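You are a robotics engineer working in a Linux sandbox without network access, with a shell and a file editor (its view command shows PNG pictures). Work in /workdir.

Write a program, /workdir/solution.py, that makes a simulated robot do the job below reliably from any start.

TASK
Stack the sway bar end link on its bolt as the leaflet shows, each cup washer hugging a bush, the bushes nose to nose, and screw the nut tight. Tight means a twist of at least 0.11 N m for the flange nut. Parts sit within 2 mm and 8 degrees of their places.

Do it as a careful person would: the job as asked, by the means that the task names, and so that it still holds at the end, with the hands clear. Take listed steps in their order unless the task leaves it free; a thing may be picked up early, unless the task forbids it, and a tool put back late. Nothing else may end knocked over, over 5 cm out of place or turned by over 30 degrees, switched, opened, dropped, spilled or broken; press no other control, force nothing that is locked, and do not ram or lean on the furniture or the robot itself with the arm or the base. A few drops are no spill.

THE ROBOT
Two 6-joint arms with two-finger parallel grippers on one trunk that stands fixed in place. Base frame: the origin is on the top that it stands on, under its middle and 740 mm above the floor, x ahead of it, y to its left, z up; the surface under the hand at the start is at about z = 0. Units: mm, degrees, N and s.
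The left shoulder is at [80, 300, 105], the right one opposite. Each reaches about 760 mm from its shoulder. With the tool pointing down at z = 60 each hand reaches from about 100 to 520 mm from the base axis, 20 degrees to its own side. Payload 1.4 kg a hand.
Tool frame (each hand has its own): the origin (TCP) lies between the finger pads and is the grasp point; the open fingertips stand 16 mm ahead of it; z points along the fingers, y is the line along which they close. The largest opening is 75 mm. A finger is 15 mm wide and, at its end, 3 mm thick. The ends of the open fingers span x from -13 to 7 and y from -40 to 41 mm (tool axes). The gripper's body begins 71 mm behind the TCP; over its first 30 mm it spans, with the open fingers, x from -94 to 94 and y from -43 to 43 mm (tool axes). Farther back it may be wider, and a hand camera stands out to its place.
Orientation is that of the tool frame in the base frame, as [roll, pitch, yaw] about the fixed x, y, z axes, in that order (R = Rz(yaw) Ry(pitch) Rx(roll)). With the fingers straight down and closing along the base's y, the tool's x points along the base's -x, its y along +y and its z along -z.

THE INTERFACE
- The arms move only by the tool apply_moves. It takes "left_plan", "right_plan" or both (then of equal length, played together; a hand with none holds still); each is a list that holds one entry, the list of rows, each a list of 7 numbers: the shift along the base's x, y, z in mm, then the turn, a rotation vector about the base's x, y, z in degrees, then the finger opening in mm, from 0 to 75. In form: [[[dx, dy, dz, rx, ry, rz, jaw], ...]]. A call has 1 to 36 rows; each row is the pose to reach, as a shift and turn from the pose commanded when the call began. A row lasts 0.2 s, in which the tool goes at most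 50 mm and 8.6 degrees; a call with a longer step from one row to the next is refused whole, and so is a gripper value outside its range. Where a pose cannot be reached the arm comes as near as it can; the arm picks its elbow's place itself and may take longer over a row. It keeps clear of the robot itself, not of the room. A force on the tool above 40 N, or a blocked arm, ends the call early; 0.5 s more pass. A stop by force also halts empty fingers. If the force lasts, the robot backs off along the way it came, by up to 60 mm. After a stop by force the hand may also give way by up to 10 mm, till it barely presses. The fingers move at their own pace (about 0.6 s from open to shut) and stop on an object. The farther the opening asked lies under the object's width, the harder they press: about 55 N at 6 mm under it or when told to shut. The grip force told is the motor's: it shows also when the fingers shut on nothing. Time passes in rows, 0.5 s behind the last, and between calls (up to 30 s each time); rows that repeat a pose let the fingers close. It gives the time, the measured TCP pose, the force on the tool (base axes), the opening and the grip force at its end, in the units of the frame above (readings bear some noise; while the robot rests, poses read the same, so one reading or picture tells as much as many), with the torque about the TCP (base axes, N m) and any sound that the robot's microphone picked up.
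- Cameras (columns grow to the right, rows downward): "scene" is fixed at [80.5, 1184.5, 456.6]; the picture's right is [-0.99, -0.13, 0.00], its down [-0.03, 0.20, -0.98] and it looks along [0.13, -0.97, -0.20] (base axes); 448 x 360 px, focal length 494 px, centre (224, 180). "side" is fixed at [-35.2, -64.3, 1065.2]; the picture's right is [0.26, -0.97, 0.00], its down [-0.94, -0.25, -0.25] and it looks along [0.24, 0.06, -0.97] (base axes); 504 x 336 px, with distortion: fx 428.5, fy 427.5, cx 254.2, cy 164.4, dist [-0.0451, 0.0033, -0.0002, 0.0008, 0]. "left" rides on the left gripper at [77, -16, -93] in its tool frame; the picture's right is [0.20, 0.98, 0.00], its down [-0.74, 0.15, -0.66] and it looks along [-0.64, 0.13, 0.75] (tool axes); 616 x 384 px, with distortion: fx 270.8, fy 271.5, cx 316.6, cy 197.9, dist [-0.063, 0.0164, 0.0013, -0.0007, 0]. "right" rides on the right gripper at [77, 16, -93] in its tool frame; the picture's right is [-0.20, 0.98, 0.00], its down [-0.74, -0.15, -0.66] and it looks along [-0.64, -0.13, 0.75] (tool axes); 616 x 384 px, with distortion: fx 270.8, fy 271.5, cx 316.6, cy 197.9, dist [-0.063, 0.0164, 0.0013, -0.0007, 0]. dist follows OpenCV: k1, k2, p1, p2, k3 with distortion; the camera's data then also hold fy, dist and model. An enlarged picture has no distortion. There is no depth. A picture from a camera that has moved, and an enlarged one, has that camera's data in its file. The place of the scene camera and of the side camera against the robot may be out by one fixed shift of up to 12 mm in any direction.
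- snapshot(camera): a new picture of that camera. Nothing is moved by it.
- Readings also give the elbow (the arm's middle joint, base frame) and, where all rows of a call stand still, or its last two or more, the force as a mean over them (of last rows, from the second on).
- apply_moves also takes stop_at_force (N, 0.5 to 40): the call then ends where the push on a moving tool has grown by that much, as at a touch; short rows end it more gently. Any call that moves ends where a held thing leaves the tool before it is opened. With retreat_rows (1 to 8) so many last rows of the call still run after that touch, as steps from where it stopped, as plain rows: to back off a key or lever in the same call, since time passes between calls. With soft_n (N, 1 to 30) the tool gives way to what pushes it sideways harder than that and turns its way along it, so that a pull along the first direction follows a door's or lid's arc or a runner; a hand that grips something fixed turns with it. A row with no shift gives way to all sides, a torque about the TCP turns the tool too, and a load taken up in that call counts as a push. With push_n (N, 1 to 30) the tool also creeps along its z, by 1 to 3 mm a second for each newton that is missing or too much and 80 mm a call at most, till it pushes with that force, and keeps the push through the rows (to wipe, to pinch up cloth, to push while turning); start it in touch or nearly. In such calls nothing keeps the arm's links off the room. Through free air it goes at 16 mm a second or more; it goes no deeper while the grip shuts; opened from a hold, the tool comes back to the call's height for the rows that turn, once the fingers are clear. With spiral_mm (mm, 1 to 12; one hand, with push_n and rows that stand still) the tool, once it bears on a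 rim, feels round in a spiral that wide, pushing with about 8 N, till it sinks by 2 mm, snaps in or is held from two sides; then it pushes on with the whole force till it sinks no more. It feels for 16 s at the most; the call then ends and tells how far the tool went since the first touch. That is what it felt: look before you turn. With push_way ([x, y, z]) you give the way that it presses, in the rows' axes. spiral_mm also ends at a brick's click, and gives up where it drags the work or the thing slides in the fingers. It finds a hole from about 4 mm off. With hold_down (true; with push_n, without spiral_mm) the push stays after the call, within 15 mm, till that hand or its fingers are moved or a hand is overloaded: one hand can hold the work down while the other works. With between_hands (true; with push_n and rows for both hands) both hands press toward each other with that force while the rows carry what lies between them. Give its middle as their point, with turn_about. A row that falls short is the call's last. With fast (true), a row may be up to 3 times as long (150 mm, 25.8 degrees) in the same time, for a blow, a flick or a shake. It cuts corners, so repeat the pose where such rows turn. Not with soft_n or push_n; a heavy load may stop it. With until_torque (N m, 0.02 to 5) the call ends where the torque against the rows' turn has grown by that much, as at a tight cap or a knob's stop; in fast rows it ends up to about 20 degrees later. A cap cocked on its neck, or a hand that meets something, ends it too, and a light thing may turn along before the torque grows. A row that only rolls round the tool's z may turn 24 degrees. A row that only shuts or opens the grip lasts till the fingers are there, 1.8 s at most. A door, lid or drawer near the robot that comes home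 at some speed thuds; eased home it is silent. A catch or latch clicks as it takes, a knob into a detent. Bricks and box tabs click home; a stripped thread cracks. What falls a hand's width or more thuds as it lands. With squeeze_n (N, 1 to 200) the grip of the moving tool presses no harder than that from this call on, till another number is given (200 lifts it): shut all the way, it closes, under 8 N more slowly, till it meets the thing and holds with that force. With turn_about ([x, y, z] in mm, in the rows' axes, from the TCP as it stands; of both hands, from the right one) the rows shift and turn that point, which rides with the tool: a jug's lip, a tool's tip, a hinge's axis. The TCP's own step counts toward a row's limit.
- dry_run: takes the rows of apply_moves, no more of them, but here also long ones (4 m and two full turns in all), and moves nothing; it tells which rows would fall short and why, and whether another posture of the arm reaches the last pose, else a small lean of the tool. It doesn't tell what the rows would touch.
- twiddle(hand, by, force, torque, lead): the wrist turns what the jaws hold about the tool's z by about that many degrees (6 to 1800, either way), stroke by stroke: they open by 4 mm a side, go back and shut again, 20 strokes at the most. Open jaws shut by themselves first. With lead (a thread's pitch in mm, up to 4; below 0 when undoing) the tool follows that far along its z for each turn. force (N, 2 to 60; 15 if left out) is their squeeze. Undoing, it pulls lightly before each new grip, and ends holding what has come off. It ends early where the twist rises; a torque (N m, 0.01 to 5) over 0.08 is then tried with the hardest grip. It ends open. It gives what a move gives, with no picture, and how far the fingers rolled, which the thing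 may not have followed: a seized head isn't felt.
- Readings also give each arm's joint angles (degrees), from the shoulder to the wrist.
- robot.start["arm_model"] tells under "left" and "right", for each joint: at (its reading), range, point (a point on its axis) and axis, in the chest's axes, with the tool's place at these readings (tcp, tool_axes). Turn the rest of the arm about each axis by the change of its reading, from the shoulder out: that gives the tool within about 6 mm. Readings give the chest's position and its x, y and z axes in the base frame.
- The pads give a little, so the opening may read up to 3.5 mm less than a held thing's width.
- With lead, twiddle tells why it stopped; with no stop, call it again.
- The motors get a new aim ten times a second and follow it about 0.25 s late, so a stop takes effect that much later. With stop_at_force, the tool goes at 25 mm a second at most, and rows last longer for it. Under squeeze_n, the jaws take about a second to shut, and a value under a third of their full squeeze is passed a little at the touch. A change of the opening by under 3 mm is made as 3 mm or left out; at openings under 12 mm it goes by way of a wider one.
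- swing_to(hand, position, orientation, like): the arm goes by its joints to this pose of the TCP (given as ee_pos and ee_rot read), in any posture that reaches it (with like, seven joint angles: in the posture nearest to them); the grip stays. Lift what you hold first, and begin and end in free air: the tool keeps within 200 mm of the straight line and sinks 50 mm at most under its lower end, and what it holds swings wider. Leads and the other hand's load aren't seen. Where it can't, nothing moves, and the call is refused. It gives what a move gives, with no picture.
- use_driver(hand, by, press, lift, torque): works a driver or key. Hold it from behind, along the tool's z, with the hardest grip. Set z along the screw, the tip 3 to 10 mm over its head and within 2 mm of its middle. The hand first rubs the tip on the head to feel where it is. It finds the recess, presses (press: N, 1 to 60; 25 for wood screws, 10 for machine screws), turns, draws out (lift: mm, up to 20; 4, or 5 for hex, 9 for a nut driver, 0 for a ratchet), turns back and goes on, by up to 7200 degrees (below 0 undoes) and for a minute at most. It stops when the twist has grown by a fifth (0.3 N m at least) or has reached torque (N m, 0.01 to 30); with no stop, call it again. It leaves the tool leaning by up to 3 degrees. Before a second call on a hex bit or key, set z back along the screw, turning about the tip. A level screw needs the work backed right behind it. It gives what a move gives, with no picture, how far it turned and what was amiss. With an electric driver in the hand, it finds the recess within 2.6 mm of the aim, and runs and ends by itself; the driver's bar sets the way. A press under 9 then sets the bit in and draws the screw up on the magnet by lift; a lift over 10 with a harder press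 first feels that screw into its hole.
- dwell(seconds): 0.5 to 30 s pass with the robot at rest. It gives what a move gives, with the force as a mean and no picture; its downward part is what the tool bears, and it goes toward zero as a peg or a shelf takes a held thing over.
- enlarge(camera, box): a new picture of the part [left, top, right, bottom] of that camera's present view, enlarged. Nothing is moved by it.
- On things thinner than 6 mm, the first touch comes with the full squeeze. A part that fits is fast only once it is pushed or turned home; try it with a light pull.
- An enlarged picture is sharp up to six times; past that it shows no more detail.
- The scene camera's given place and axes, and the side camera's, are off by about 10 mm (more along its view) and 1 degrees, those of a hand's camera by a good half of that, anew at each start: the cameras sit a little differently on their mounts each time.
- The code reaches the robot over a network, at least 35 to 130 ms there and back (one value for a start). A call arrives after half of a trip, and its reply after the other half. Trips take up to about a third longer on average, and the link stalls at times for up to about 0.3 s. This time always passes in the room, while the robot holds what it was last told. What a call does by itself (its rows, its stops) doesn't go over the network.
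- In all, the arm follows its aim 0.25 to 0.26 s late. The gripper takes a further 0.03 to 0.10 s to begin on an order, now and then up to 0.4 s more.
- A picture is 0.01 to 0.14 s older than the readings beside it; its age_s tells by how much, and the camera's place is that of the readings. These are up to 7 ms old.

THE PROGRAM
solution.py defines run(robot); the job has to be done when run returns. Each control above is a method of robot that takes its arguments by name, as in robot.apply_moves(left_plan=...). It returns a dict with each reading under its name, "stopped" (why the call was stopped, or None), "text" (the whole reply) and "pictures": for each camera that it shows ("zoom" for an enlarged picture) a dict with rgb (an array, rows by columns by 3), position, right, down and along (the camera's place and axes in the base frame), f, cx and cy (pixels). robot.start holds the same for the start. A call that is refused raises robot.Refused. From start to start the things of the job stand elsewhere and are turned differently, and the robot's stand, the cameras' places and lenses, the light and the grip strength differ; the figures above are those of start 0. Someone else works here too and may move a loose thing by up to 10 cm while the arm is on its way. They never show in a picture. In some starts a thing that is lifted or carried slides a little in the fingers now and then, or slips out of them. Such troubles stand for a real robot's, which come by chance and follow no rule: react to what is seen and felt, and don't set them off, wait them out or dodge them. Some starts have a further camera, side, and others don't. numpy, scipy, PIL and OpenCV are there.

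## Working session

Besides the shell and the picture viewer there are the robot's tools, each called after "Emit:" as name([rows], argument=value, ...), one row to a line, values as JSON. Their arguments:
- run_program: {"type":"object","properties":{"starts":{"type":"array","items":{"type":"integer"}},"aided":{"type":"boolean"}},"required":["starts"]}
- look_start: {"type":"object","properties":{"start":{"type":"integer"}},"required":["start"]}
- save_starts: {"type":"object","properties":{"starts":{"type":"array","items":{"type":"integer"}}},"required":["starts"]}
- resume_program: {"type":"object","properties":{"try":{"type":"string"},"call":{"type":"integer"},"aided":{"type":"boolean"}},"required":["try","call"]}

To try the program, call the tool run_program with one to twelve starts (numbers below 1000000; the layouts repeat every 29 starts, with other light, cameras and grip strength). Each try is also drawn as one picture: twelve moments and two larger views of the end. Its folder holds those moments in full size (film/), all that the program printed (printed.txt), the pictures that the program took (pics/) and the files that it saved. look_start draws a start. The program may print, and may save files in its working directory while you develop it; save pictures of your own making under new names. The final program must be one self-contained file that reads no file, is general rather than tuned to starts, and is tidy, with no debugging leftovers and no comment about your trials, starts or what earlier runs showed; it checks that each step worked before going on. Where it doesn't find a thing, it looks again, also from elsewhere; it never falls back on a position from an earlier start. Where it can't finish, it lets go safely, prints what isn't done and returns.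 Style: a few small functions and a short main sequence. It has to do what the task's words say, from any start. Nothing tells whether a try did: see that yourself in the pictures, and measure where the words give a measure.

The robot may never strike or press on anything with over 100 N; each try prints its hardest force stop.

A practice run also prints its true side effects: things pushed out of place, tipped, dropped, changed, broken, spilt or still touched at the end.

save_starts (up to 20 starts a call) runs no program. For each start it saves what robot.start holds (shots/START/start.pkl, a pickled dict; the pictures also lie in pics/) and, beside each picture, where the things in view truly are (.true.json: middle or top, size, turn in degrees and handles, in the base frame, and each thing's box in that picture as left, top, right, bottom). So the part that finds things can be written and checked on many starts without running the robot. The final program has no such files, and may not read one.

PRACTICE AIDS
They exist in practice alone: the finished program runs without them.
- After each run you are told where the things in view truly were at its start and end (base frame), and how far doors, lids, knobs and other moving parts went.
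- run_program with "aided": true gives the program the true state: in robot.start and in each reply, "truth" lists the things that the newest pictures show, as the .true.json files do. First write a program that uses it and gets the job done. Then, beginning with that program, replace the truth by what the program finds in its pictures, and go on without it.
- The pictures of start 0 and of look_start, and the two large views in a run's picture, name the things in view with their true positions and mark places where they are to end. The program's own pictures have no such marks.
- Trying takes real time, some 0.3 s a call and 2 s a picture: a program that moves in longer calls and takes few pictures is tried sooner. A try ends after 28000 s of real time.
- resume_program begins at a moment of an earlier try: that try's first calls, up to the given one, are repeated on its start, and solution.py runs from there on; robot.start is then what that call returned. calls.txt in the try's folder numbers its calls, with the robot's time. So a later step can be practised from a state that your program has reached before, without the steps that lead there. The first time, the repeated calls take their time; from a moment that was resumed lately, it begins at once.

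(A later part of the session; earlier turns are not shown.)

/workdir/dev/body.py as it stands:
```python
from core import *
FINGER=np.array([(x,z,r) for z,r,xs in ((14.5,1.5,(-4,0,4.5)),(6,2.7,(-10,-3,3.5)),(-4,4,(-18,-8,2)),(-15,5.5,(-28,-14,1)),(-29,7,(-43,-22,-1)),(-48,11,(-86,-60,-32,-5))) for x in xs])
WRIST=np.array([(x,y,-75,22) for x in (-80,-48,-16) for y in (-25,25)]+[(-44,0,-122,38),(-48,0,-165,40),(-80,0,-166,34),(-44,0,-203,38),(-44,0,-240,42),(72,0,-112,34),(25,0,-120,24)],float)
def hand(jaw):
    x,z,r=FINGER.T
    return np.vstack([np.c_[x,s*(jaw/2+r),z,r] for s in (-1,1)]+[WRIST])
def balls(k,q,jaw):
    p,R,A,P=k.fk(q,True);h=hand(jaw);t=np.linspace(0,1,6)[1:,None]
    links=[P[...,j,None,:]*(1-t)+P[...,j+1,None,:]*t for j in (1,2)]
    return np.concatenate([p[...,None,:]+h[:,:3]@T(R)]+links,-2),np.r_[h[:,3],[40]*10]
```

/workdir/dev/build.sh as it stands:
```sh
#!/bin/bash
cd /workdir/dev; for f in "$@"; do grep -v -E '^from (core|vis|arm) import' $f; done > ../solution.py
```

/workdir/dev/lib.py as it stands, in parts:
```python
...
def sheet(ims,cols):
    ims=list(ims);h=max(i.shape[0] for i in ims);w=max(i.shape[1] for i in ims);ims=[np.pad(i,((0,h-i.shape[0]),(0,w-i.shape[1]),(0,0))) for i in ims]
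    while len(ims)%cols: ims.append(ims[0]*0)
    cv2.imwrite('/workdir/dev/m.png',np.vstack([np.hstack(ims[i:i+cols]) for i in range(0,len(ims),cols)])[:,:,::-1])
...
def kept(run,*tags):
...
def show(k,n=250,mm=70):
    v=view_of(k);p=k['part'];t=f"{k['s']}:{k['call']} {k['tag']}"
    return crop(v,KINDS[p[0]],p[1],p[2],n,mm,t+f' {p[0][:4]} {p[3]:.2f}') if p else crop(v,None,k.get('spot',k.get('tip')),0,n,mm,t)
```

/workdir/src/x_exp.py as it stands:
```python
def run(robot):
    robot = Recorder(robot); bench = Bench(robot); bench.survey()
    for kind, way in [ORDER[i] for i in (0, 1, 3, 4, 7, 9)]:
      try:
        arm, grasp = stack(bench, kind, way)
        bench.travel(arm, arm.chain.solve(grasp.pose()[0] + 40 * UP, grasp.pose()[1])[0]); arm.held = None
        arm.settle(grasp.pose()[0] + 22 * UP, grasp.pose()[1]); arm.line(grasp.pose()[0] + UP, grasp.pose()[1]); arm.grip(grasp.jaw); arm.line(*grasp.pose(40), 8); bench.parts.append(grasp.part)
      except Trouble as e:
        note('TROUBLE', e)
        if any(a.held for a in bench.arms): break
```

```bash
cd /workdir; for s in 10 1 7 2 3 22; do echo == $s; grep -v -E '\] (travel|look|find None|stand by|calibrated)|^ \[' runs/012_start$s/log.txt | grep -v 'find \(washer\|blue\|yellow\)' | cut -c1-170; done | head -230
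```

```text
== 10
[62 16] map [294. -30. 188.] [array([294., -30.,   0.]), array([ 302., -302.,    0.]), array([262., 132.,   0.])] 8 40
[83 22] find tube [408.58  -6.25  19.98] [-0.04 -0.02 -1.  ] 0.78
[87 23] find nut [194.86 -94.25   6.22] [-0.   -0.01  1.  ] 0.71
[88 23] plan washer 1 left -0.68 [275.58 198.16  29.15] [ 12.87  -4.62 129.28  54.59  58.63 -95.46] 47.3 -54.95 30.0
[94 24] before washer [276.04 199.94  29.3 ] [ 0.02 -0.01  1.  ] 0.6
[96 24] at [-0.07 -0.09 -1.26] [-0.2, 0.5, 1.1]
[97 24] gripped 33.2 51.8 [-0.38 -0.02 -1.54] [1.0, 0.5, 2.1]
[98 24] lifted 33.2
[102 24] held washer [294.97 -29.15 228.  ] [0.03 0.02 1.  ] 0.67
[102 24] in hand [ 0.11 -0.79 10.34] [-0.33  0.    9.94] 1.93
[105 24] held washer [295.58 -30.41 199.62] [ 0.   -0.01  1.  ] 0.62
[106 24] held washer [295.58 -30.59 200.36] [ 0.01 -0.01  1.  ] 0.64
[133 25] plan blue bush 1 right -0.43 [ 202.65 -159.5    10.57] [ 57.06  -6.97 135.12  56.28 117.28 100.23] 42 48.91 30.0
[139 25] before blue bush [ 204.87 -161.9     9.49] [0.02 0.   1.  ] 0.77
[141 25] at [-1.6   0.21 -0.44] [-0.4, 0.0, 1.5]
[142 25] gripped 26.9 51.5 [-1.56 -0.74 -1.64] [-1.4, -0.5, 1.6]
[143 25] lifted 26.9
[147 25] held blue bush [288.79 -31.93 232.06] [ 0. -0.  1.] 0.79
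[147 25] in hand [-0.37  0.12 10.09] [-1.15  0.   10.03] 0.41
[150 25] held blue bush [295.04 -29.12 205.42] [0.01 0.   1.  ] 0.75
[151 25] held blue bush [296.19 -30.78 206.86] [0.02 0.   1.  ] 0.74
[170 26] plan washer -1 left 0.57 [239.82 150.91  27.08] [ 51.53  -4.95 131.08  52.84 117.68  90.58] 47.3 -54.95 30.0
[176 27] before washer [239.24 146.78  25.34] [-0.01  0.01 -1.  ] 0.75
[178 27] at [-0.29  0.67  0.12] [0.2, -1.4, 2.8]
[179 27] gripped 33.1 52.0 [ 0.55 -0.44 -0.26] [-0.5, -0.8, 1.3]
[180 27] lifted 33.1
[184 27] held washer [298.65 -27.46 228.22] [-0.03 -0.02 -1.  ] 0.78
[184 27] in hand [-2.6  -0.53  6.78] [-2.36  0.    6.38] 2.5
[187 27] held washer [295.55 -30.49 197.89] [-0.01  0.01 -1.  ] 0.74
[188 27] held washer [295.36 -29.7  198.73] [-0.    0.01 -1.  ] 0
[197 28] plan tube 1 right -0.63 [408.58  -6.25  19.98] [ 45.24  41.62  67.72  63.96 117.02  74.69] 30 48.91 30.0
[204 28] before tube [409.26  -8.05  18.98] [-0.02  0.01 -1.  ] 0.69
[206 28] at [-0.14  1.5   3.07] [1.7, 1.0, 1.6]
[207 28] gripped 15.0 52.5 [-0.2   1.13  1.33] [1.3, 1.3, 2.8]
[208 28] lifted 15.0
[212 28] held tube [299.   -29.17 243.03] [-0.01  0.   -1.  ] 0.88
[212 28] in hand [ 5.52  0.09 15.82] [ 3.52 -0.   17.18] 0.8
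[215 29] held tube [294.42 -27.7  219.89] [ 0.    0.01 -1.  ] 0.87
[216 29] held tube [294.64 -28.78 221.69] [ 0.04 -0.03 -1.  ] 0.78
[224 29] TROUBLE no way to take the yellow bush
[227 29] plan nut 1 right -0.42 [194.86 -94.25   6.22] [ 67.38  -6.38 134.83  41.28 117.65  73.45] 31 48.91 30.0
[232 30] before nut [195.68 -94.08   5.63] [-0.    0.01  1.  ] 0.71
[234 30] at [-0.32 -0.95  0.72] [-0.6, 0.0, 0.8]
[235 30] gripped 15.9 51.6 [-0.33 -1.18  0.37] [-0.9, 0.2, 0.4]
[236 30] lifted 15.9
[240 30] held nut [294.8  -27.56 229.87] [-0. -0.  1.] 0.65
[240 30] in hand [ 0.59 -0.4  17.55] [ 2.    0.   15.58] 0.06
[243 30] held nut [293.87 -29.73 204.08] [ 0.01 -0.01  1.  ] 0.61
[244 30] held nut [291.83 -32.67 206.62] [ 0.05 -0.01  1.  ] 0.62
== 1
[62 14] map [306. 168. 188.] [array([306., 168.,   0.]), array([218., 424.,   0.]), array([326., -34.,   0.])] 8 49
[83 20] find tube [206.09  35.86  19.71] [-0.    0.02  1.  ] 0.77
[92 23] find nut [439.87 574.87   4.95] [-0.   -0.01  1.  ] 0.72
[93 24] plan washer 1 left -0.81 [239.64 439.83  29.02] [-50.67  -5.15 129.96  57.56  57.42 -87.79] 47.3 -26.76 30.0
[99 24] before washer [238.46 441.43  27.7 ] [-0. -0.  1.] 0.78
[101 24] at [ 0.03  0.82 -1.22] [-1.4, 0.9, 0.1]
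[102 24] gripped 33.2 50.1 [-0.08  0.68 -1.4 ] [0.2, 0.8, 0.7]
[103 24] lifted 33.2
[107 24] held washer [306.25 168.21 227.4 ] [0.06 0.03 1.  ] 0.71
[107 24] in hand [-0.57 -0.42  9.56] [-0.83 -0.   10.37] 4.04
[110 24] held washer [307.7  167.89 199.69] [ 0. -0.  1.] 0.64
[111 24] held washer [308.17 166.81 197.95] [-0.    0.01  1.  ] 0.51
[119 25] TROUBLE no way to take the blue bush
[120 25] plan washer -1 left 0.73 [202.93 488.04  26.18] [-64.39  -0.78 127.77  57.88  57.85 -92.32] 47.3 -26.76 30.0
[124 25] before washer [203.71 490.79  24.54] [-0.  0. -1.] 0.75
[126 25] at [-1.7  -0.87  0.23] [-2.1, 1.0, 3.1]
[127 25] gripped 33.0 49.8 [-0.59 -0.94 -0.14] [-0.3, 1.1, 1.9]
[128 25] lifted 33.0
[132 26] held washer [309.09 168.32 225.35] [-0.01 -0.03 -1.  ] 0.76
[132 26] in hand [-2.11 -0.03  7.29] [-2.43  0.    6.56] 1.88
[135 26] held washer [306.93 166.62 201.01] [-0.   -0.01 -1.  ] 0.68
[136 26] held washer [306.1  166.08 199.22] [ 0.02 -0.01 -1.  ] 0.66
[146 26] plan tube 1 left -0.49 [206.09  35.86  19.71] [ 66.56  -2.35 129.73  34.66 109.94  52.7 ] 30 -26.76 30.0
[149 27] TROUBLE no free way for the left arm
[149 28] TROUBLE no way to take the yellow bush
[150 28] plan nut 1 left -0.62 [439.87 574.87   4.95] [-39.18  31.79  91.02  32.22  73.7  -22.53] 31 -26.76 30.0
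[155 28] before nut [440.3  575.37   4.9 ] [-0.01 -0.01  1.  ] 0.72
[157 28] at [-0.45  2.01  4.14] [-1.7, -0.6, -0.7]
[158 28] gripped 16.0 49.9 [0.13 2.4  4.34] [-1.1, -1.7, 0.3]
[159 28] lifted 16.0
[162 28] held nut [312.74 168.53 220.57] [ 0.05 -0.04  1.  ] 0.64
[162 28] in hand [ 3.55  0.66 21.33] [ 4.61 -0.   18.63] 3.13
[165 29] held nut [307.1  169.94 205.6 ] [-0.01 -0.01  1.  ] 0.63
[166 29] held nut [302.88 170.6  205.86] [ 0.02 -0.04  1.  ] 0.58
== 7
[62 15] map [310. -34. 188.] [array([310., -34.,   0.]), array([332., 196.,   0.]), array([ 396., -274.,    0.])] 8 46
[85 21] find nut [171.69 245.91   6.41] [-0.02  0.01  1.  ] 0.66
[88 22] find tube [344.23  44.68   7.2 ] [ 0.   -1.    0.01] 0.71
[93 22] plan washer 1 left -0.57 [305.   257.51  29.06] [ -0.86   2.88 122.72  63.25  62.77 -95.44] 47.3 -51.75 30.0
[99 23] before washer [304.68 258.79  28.42] [0.01 0.01 1.  ] 0.75
[101 23] at [-1.59  1.63 -1.55] [-0.2, 0.2, 1.3]
[102 23] gripped 31.5 50.7 [ 0.46  0.99 -2.55] [-0.3, 0.6, -0.5]
[103 23] lifted 31.5
[107 23] held washer [311.39 -31.98 229.76] [0.08 0.07 0.99] 0.78
[107 23] in hand [-0.48 -0.38  8.42] [-1.82 -0.    9.66] 5.87
[110 23] held washer [309.87 -34.16 198.44] [ 0.01 -0.01  1.  ] 0.65
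[111 23] held washer [308.54 -33.91 199.4 ] [ 0.01 -0.    1.  ] 0.55
[120 23] plan blue bush 1 right -0.62 [ 330.45 -420.48   11.19] [-33.43   1.47 127.67  39.59  62.85 -74.26] 42 48.75 30.0
[126 24] before blue bush [ 331.4  -420.98   11.12] [-0.01  0.01  1.  ] 0.77
[128 24] at [-0.18  0.13 -0.29] [-0.1, -0.9, 0.3]
[129 24] gripped 27.3 50.7 [-0.4  -0.07 -0.81] [-0.7, -0.4, 3.7]
[130 24] lifted 27.3
[133 24] held blue bush [311.16 -35.42 231.9 ] [ 0.   -0.01  1.  ] 0.78
[133 24] in hand [ 0.14  0.17 11.49] [-0.49 -0.   10.64] 0.12
[136 24] held blue bush [309.9  -32.82 206.66] [0. 0. 1.] 0.75
[137 24] held blue bush [310.61 -34.08 208.34] [0.02 0.01 1.  ] 0.78
[151 25] plan washer -1 left 0.69 [360.77 256.99  26.66] [  0.73   4.36 123.9   41.12  67.29 -54.26] 47.3 -51.75 30.0
[157 25] before washer [359.5  258.44  25.34] [-0.   -0.01 -1.  ] 0.76
[159 25] at [-0.76 -0.08  0.42] [0.7, 1.0, 1.0]
[160 25] gripped 31.8 50.2 [-0.95 -0.02 -0.16] [-0.2, -0.2, 2.2]
[161 25] lifted 31.8
[165 26] held washer [311.1  -31.57 229.26] [-0.06 -0.04 -1.  ] 0.86
[165 26] in hand [-0.93  0.04  6.09] [-2.87  0.    6.75] 4.2
[168 26] held washer [310.3  -34.53 199.28] [-0.    0.01 -1.  ] 0.8
[169 26] held washer [309.12 -34.88 199.83] [ 0.03 -0.   -1.  ] 0.7
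[177 26] TROUBLE no way to take the tube
[178 27] plan yellow bush -1 right 1.76 [ 428.76 -331.47   23.66] [ -5.78   6.3  122.64  20.95  83.41 -17.21] 42 48.75 30.0
[185 27] before yellow bush [ 429.06 -331.63   23.46] [-0.   -0.01 -1.  ] 0.77
[187 27] at [-0.37 -0.09  1.34] [-0.5, -1.2, 1.2]
[188 27] gripped 27.6 49.8 [-0.27  0.18  1.16] [0.2, -0.1, 0.6]
[189 27] lifted 27.6
[192 27] held yellow bush [312.75 -33.74 233.23] [ 0.    0.01 -1.  ] 0.77
[192 27] in hand [-1.81  0.23  9.07] [-1.88 -0.    7.97] 0.5
[195 27] held yellow bush [310.74 -32.91 208.49] [-0. -0. -1.] 0.73
[196 28] held yellow bush [310.74 -33.09 210.27] [-0.01 -0.01 -1.  ] 0.69
[214 28] TROUBLE no way to take the nut
== 2
[62 15] map [304. -34. 188.] [array([304., -34.,   0.]), array([336., 160.,   0.]), array([ 352., -270.,    0.])] 8 35
[89 22] find tube [366.26 -14.33  19.64] [-0.01 -0.   -1.  ] 0.73
[92 23] find nut [262.91 -82.32   9.71] [-0.63 -0.04  0.77] 0.66
[93 24] plan washer 1 right -0.62 [358.85 147.34  27.28] [58.97 44.09 64.52 41.7  99.97 22.28] 47.3 48.36 30.0
[101 24] before washer [358.37 144.26  24.83] [0.01 0.   1.  ] 0.77
[103 24] at [-0.04  1.56  6.65] [-1.3, -2.1, -0.5]
[104 24] gripped 31.5 54.2 [1.63 3.94 6.99] [-0.8, -0.2, -0.2]
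[105 24] lifted 31.5
[109 24] held washer [305.39 -32.52 218.91] [-0.02  0.04  1.  ] 0.78
[109 24] in hand [ 7.68  0.36 16.25] [ 7.24 -0.   15.47] 1.43
[112 24] held washer [305.19 -33.15 201.68] [-0. -0.  1.] 0.66
[113 24] held washer [305.82 -30.72 202.04] [ 0.   -0.01  1.  ] 0.66
[122 25] plan blue bush 1 right -0.66 [ 219.94 -130.63   10.64] [ 60.02  -3.29 131.46  52.94 117.15  96.02] 42 48.36 30.0
[127 25] before blue bush [ 222.52 -131.13    8.53] [0.01 0.   1.  ] 0.79
[129 25] at [ 0.25 -0.51  0.36] [-0.5, -0.4, 1.2]
[130 25] gripped 27.4 53.9 [-0.24 -1.48 -0.33] [1.0, 1.1, 4.3]
[131 25] lifted 27.4
[135 25] held blue bush [300.4  -33.99 232.83] [ 0.01 -0.01  1.  ] 0.76
[135 26] in hand [ 1.59  0.2  10.39] [ 0.69  0.   10.54] 0.52
[138 26] held blue bush [303.97 -33.07 207.18] [0. 0. 1.] 0.7
[139 26] held blue bush [305.61 -35.44 207.99] [0.   0.01 1.  ] 0.88
[151 27] plan washer -1 right 1.27 [311.38 177.5   24.85] [62.89 48.71 56.97 47.01 88.83  2.45] 47.3 48.36 25.0
[159 27] before washer [309.32 174.91  21.92] [-0.01  0.   -1.  ] 0.8
[161 27] at [-0.11  1.52  8.06] [-1.3, -1.6, -0.2]
[162 27] stopped right stopped in row 2 (right hand): the held thing left the tool; the commanded pose is now the measured one [62.86 46.97 57.83 46.48 88.62  2.59] [62.8
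[162 27] gripped 0.0 41.4 [ 1.8   3.37 14.31] [-0.8, -2.1, -0.3]
[163 27] lifted 0.0
[167 27] held washer [307.48 -34.44 213.47] [-0.04 -0.06 -1.  ] 0.23
[167 27] in hand [ 7.06 -5.   15.05] [ 7.76 -0.   17.76] 2.72
[170 27] held washer [306.41 -35.27 198.06] [ 0.02  0.02 -1.  ] 0.16
[171 27] held washer [301.49 -33.94 197.77] [-0.01 -0.02 -1.  ] 0.09
[180 28] plan tube 1 right -0.6 [366.26 -14.33  19.64] [ 36.72  28.62  88.87  52.75  58.74 -73.98] 30 48.36 30.0
[185 28] before tube [364.28 -14.27  19.14] [-0.01 -0.01 -1.  ] 0.84
[187 28] at [ 0.35 -0.4   2.27] [-0.1, 0.2, 1.6]
[188 28] gripped 15.4 53.9 [ 0.28 -0.45  1.76] [1.3, 0.0, 2.8]
[189 28] lifted 15.4
[193 29] held tube [305.15 -32.89 237.07] [-0.01 -0.01 -1.  ] 0.85
[193 29] in hand [ 6.12 -0.   16.5 ] [ 3.89  0.   17.45] 0.55
[196 29] held tube [302.62 -34.28 217.71] [ 0.    0.01 -1.  ] 0.82
[197 29] held tube [301.24 -36.29 218.81] [ 0.02 -0.02 -1.  ] 0.8
[205 30] TROUBLE no way to take the yellow bush
[206 30] plan nut 1 right 0.71 [262.91 -82.32   9.71] [ 57.56 -12.78 144.19  22.56  88.98 -93.47] 31 48.36 30.0
[209 30] TROUBLE no free way for the right arm
== 3
[62 16] map [300. -28. 188.] [array([300., -28.,   0.]), array([196.,  74.,   0.]), array([ 298., -200.,    0.])] 8 43
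[83 21] find nut [366.55 350.23   3.03] [0. 0. 1.] 0.71
[86 22] find tube [366.65   8.25  19.57] [0.   0.02 1.  ] 0.71
[88 22] plan washer 1 right -0.75 [192.72 142.26  27.82] [ 78.69  34.74  77.49  52.28 115.08  59.55] 47.3 49.2 30.0
[95 23] before washer [192.41 140.61  26.28] [ 0.01 -0.    1.  ] 0.81
[97 23] at [0.79 0.92 3.48] [0.0, -0.8, 0.9]
[98 23] gripped 33.1 56.6 [0.97 1.11 0.9 ] [-1.9, -1.7, 0.7]
[99 23] lifted 33.1
[103 23] held washer [301.92 -24.43 224.26] [ 0.05 -0.03  1.  ] 0.77
[103 23] in hand [ 2.05  0.61 11.32] [ 1.9  -0.   11.52] 3.8
[106 23] held washer [300.06 -27.33 201.51] [ 0. -0.  1.] 0.74
[107 23] held washer [301.34 -26.81 201.2 ] [ 0.   -0.01  1.  ] 0.66
[116 24] plan blue bush 1 right -0.66 [387.81 -48.78   6.62] [ 37.74  17.03 111.18  20.98  90.11  -0.84] 42 49.2 30.0
[117 24] TROUBLE no free way for the right arm
[118 25] plan washer -1 right 1.38 [168.59  88.18  24.64] [ 79.07  30.24  85.36  62.3  112.88  87.56] 47.3 49.2 25.0
[122 25] before washer [168.58  85.71  23.09] [-0.01  0.   -1.  ] 0.77
[124 25] at [-0.89  0.96  1.86] [-1.1, 0.6, -0.1]
[125 25] gripped 32.3 57.0 [-0.58  0.84  0.87] [0.6, 0.4, 2.7]
[126 25] lifted 32.3
[130 25] held washer [302.7  -23.63 222.57] [-0.03  0.03 -1.  ] 0.82
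[130 25] in hand [-1.99  0.31  7.72] [-2.45 -0.    7.65] 3.06
[133 25] held washer [301.36 -27.68 202.31] [ 0.  0. -1.] 0.77
[134 25] held washer [301.97 -26.68 202.38] [ 0.    0.01 -1.  ] 0.74
[143 26] plan tube 1 right -0.56 [366.65   8.25  19.57] [ 40.4   24.87  94.54  38.58  67.07 -49.21] 30 49.2 30.0
[144 27] TROUBLE no free way for the right arm
[144 27] TROUBLE no way to take the yellow bush
[145 28] plan nut 1 left -0.61 [366.55 350.23   3.03] [ -2.5    1.73 129.24  26.99 109.55  41.85] 31 -53.47 30.0
[152 28] before nut [367.36 352.39   1.84] [ 0.01 -0.01  1.  ] 0.77
[154 28] at [-1.49 -0.83 -0.39] [0.1, -0.2, 0.6]
[155 28] gripped 16.1 57.5 [-0.55 -0.75 -0.33] [0.0, -0.8, 3.3]
[156 28] lifted 16.1
[159 28] held nut [306.97 -28.25 229.64] [-0.03  0.01  1.  ] 0.72
[159 28] in hand [-1.53  0.14 18.5 ] [ 0.97  0.   15.38] 1.92
[162 28] held nut [301.02 -28.4  201.61] [ 0.   -0.01  1.  ] 0.7
[163 28] held nut [298.7  -25.51 202.91] [0.03 0.01 1.  ] 0.71
== 22
[62 15] map [ 298. -130.  188.] [array([ 298., -130.,    0.]), array([ 234., -366.,    0.]), array([274., 120.,   0.])] 8 44
[88 22] find nut [379.63 -88.75   4.1 ] [ 0. -0.  1.] 0.68
[91 22] find tube [ 426.99 -255.2    19.95] [ 0.04 -0.    1.  ] 0.6
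[92 23] plan washer 1 right -0.75 [218.14 161.85  29.14] [ 75.88  36.13  76.42  42.95 110.48  44.01] 47.3 36.44 30.0
[96 23] out of reach [array([ -2.76, -25.  ,  90.  ,  68.67,  57.58,  24.5 ]), array([37.94, 20.37, 89.49, 53.79, 81.98, 38.55])] [ 77.64  31.92  75.04  49.13 111.12  45.
[97 23] out of reach [array([ -2.76, -25.  ,  90.  ,  68.67,  57.58,  24.5 ]), array([39.33, 18.05, 86.59, 53.09, 82.7 , 33.88])] [ 77.64  31.92  75.04  49.13 111.12  45.
[98 23] out of reach [array([ -2.76, -25.  ,  90.  ,  68.67,  57.58,  24.5 ]), array([40.69, 21.56, 91.51, 51.77, 84.47, 43.23])] [ 77.64  31.92  75.04  49.13 111.12  45.
[99 23] out of reach [array([ -2.76, -25.  ,  90.  ,  68.67,  57.58,  24.5 ]), array([40.88, 16.69, 89.19, 56.36, 86.83, 32.49])] [ 77.64  31.92  75.04  49.13 111.12  45.
[100 23] out of reach [array([ -2.76, -25.  ,  90.  ,  68.67,  57.58,  24.5 ]), array([43.19, 17.73, 86.53, 50.17, 81.71, 37.99])] [ 77.64  31.92  75.04  49.13 111.12  45
[101 23] out of reach [array([ -2.76, -25.  ,  90.  ,  68.67,  57.58,  24.5 ]), array([38.89, 17.26, 82.09, 51.03, 86.25, 39.32])] [ 77.64  31.92  75.04  49.13 111.12  45
[102 23] out of reach [array([ -2.76, -25.  ,  90.  ,  68.67,  57.58,  24.5 ]), array([39.32, 20.62, 80.84, 53.68, 78.95, 37.44])] [ 77.64  31.92  75.04  49.13 111.12  45
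[106 23] stopped right None [ 65.54  25.64  78.99  52.75 100.62  42.46] [ 77.64  31.92  75.04  49.13 111.12  45.76]
[106 23] TROUBLE the right arm was stopped on its way
[107 24] plan blue bush 1 right -0.6 [ 419.22 -490.19    9.21] [-25.57  16.36 112.43  20.71  98.51  13.84] 42 36.44 30.0
[112 24] before blue bush [ 419.67 -490.3     8.91] [0.01 0.   1.  ] 0.73
[114 24] at [ 0.79  1.66 -0.87] [-1.1, 1.4, 0.5]
[115 24] gripped 26.9 53.1 [ 2.1   1.06 -0.71] [-1.1, 1.3, 0.7]
[116 24] lifted 26.9
[119 24] held blue bush [ 303.36 -130.95  224.59] [0.03 0.   1.  ] 0.76
[119 24] in hand [ 0.3   0.05 10.79] [ 0.8  -0.   10.11] 0.61
[122 24] held blue bush [ 299.47 -127.99  205.13] [ 0. -0.  1.] 0.74
[123 25] held blue bush [ 298.45 -129.72  205.18] [ 0. -0.  1.] 0.83
```

```bash
cd /workdir/dev; python - <<'E'
from lib import *
K=kept('012_start10','held')+kept('012_start22','held')+kept('012_start7','held')
sheet([show(k,300,65) for k in K[:36]],6)
E
```

```text
(no output)
```

View /workdir/dev/m.png

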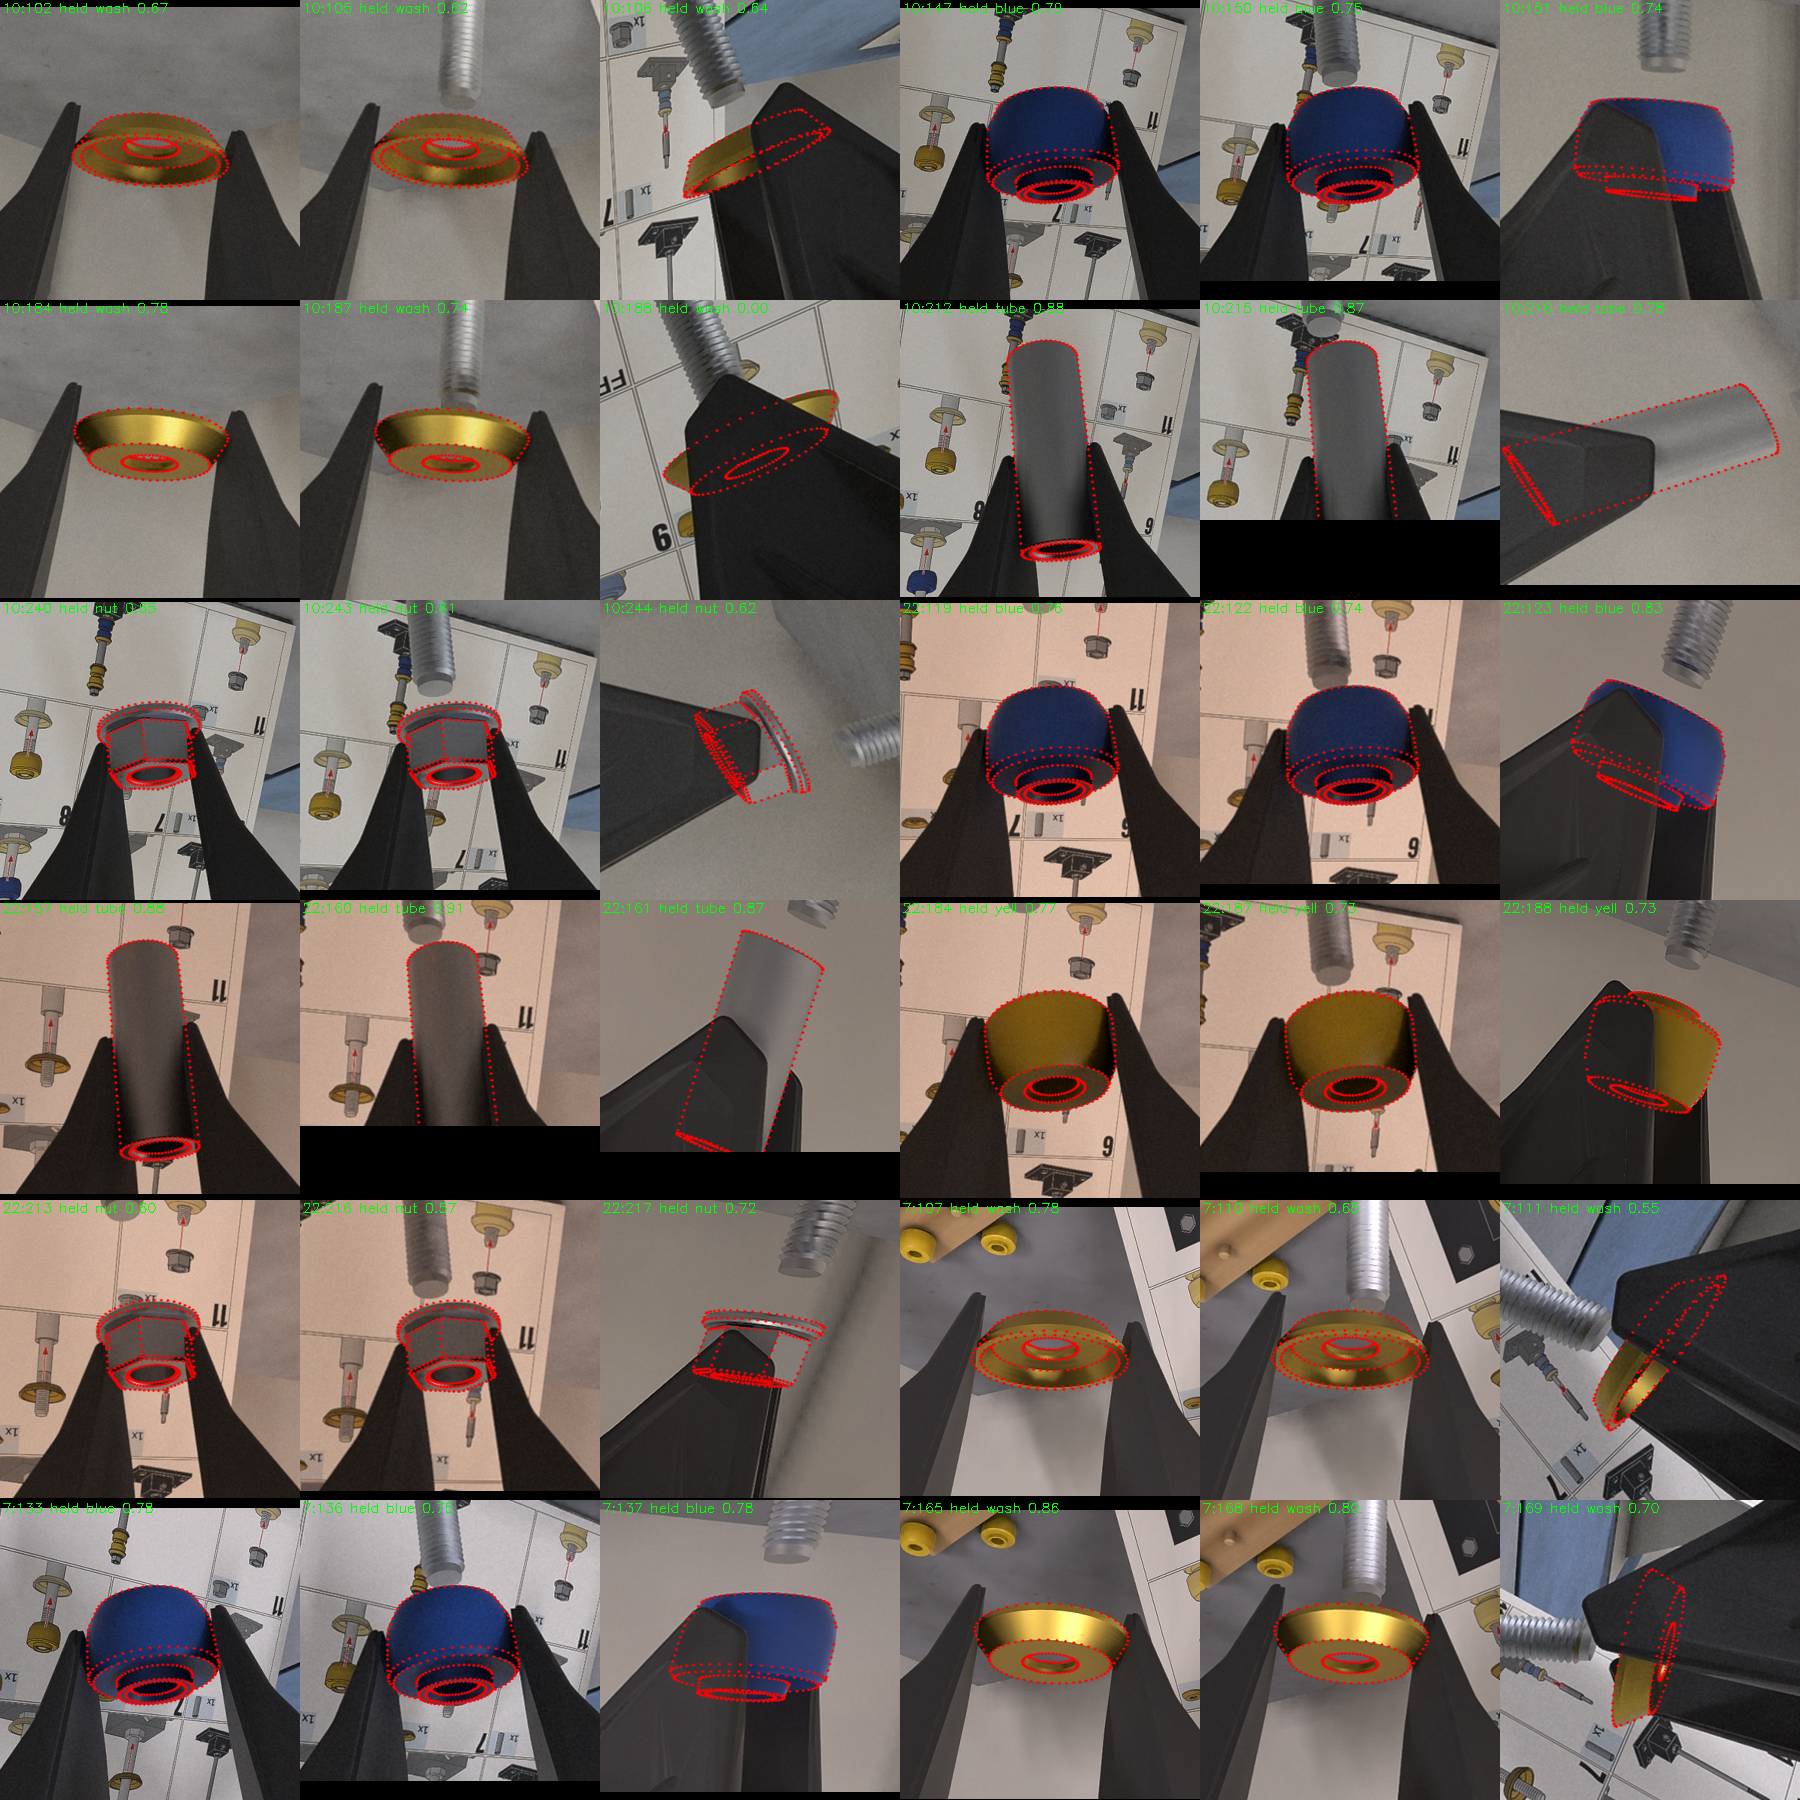

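```bash
cd /workdir; ls; ls src dev runs; wc -l src/*.py; cat build.sh
```

```text
build.sh
dev
pics
runs
shots
solution.py
src
start0
dev:
arm.py
body.py
build.sh
cal0.pkl
cal1.py
cal2.py
cal3.py
cal4.py
cam.py
collect.py
core.py
data.py
design.py
design2.py
dims.py
dims2.py
fit.py
fitk.py
kin.py
lib.py
lib0.py
ls2.py
m.png
m0.png
m1.png
mont.py
s0.pkl
sfm.py
show.py
sk.py
surv.py
t.py
t7.py
t_cal.py
t_cal2.py
t_cand.py
t_fing.py
t_fit.py
t_hole.py
t_hole2.py
t_hole3.py
t_hole4.py
t_hole5.py
t_leaf.py
t_map.py
t_map2.py
t_mos.py
t_rec.py
tr0.pkl
trk.py
vis.py

runs:
006_start0
008_start0
008_start16
008_start3
008_start4
009_start0
009_start1
009_start12
009_start15
009_start17
009_start18
009_start2
009_start25
009_start26
009_start7
009_start8
009_start9
010_start0
010_start1
010_start12
010_start14
010_start15
010_start2
010_start20
010_start22
010_start25
010_start28
010_start7
010_start9
011_start10
011_start3
012_start1
012_start10
012_start2
012_start22
012_start3
012_start7

src:
a_arm.py
b_view.py
c_fit.py
d_calib.py
dbg_head.py
e_room.py
f_bench.py
g_job.py
x_exp.py
  267 src/a_arm.py
   38 src/b_view.py
  207 src/c_fit.py
   80 src/d_calib.py
   26 src/dbg_head.py
   88 src/e_room.py
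  178 src/f_bench.py
  188 src/g_job.py
   10 src/x_exp.py
 1082 total
cd /workdir; cat src/[a-w]_*.py > /tmp/body.py; cat /tmp/body.py src/dbg_head.py ${1:-src/x_exp.py} > solution.py; python -m pyflakes solution.py 2>/dev/null; python -c "import ast;ast.parse(open('solution.py').read())"
```

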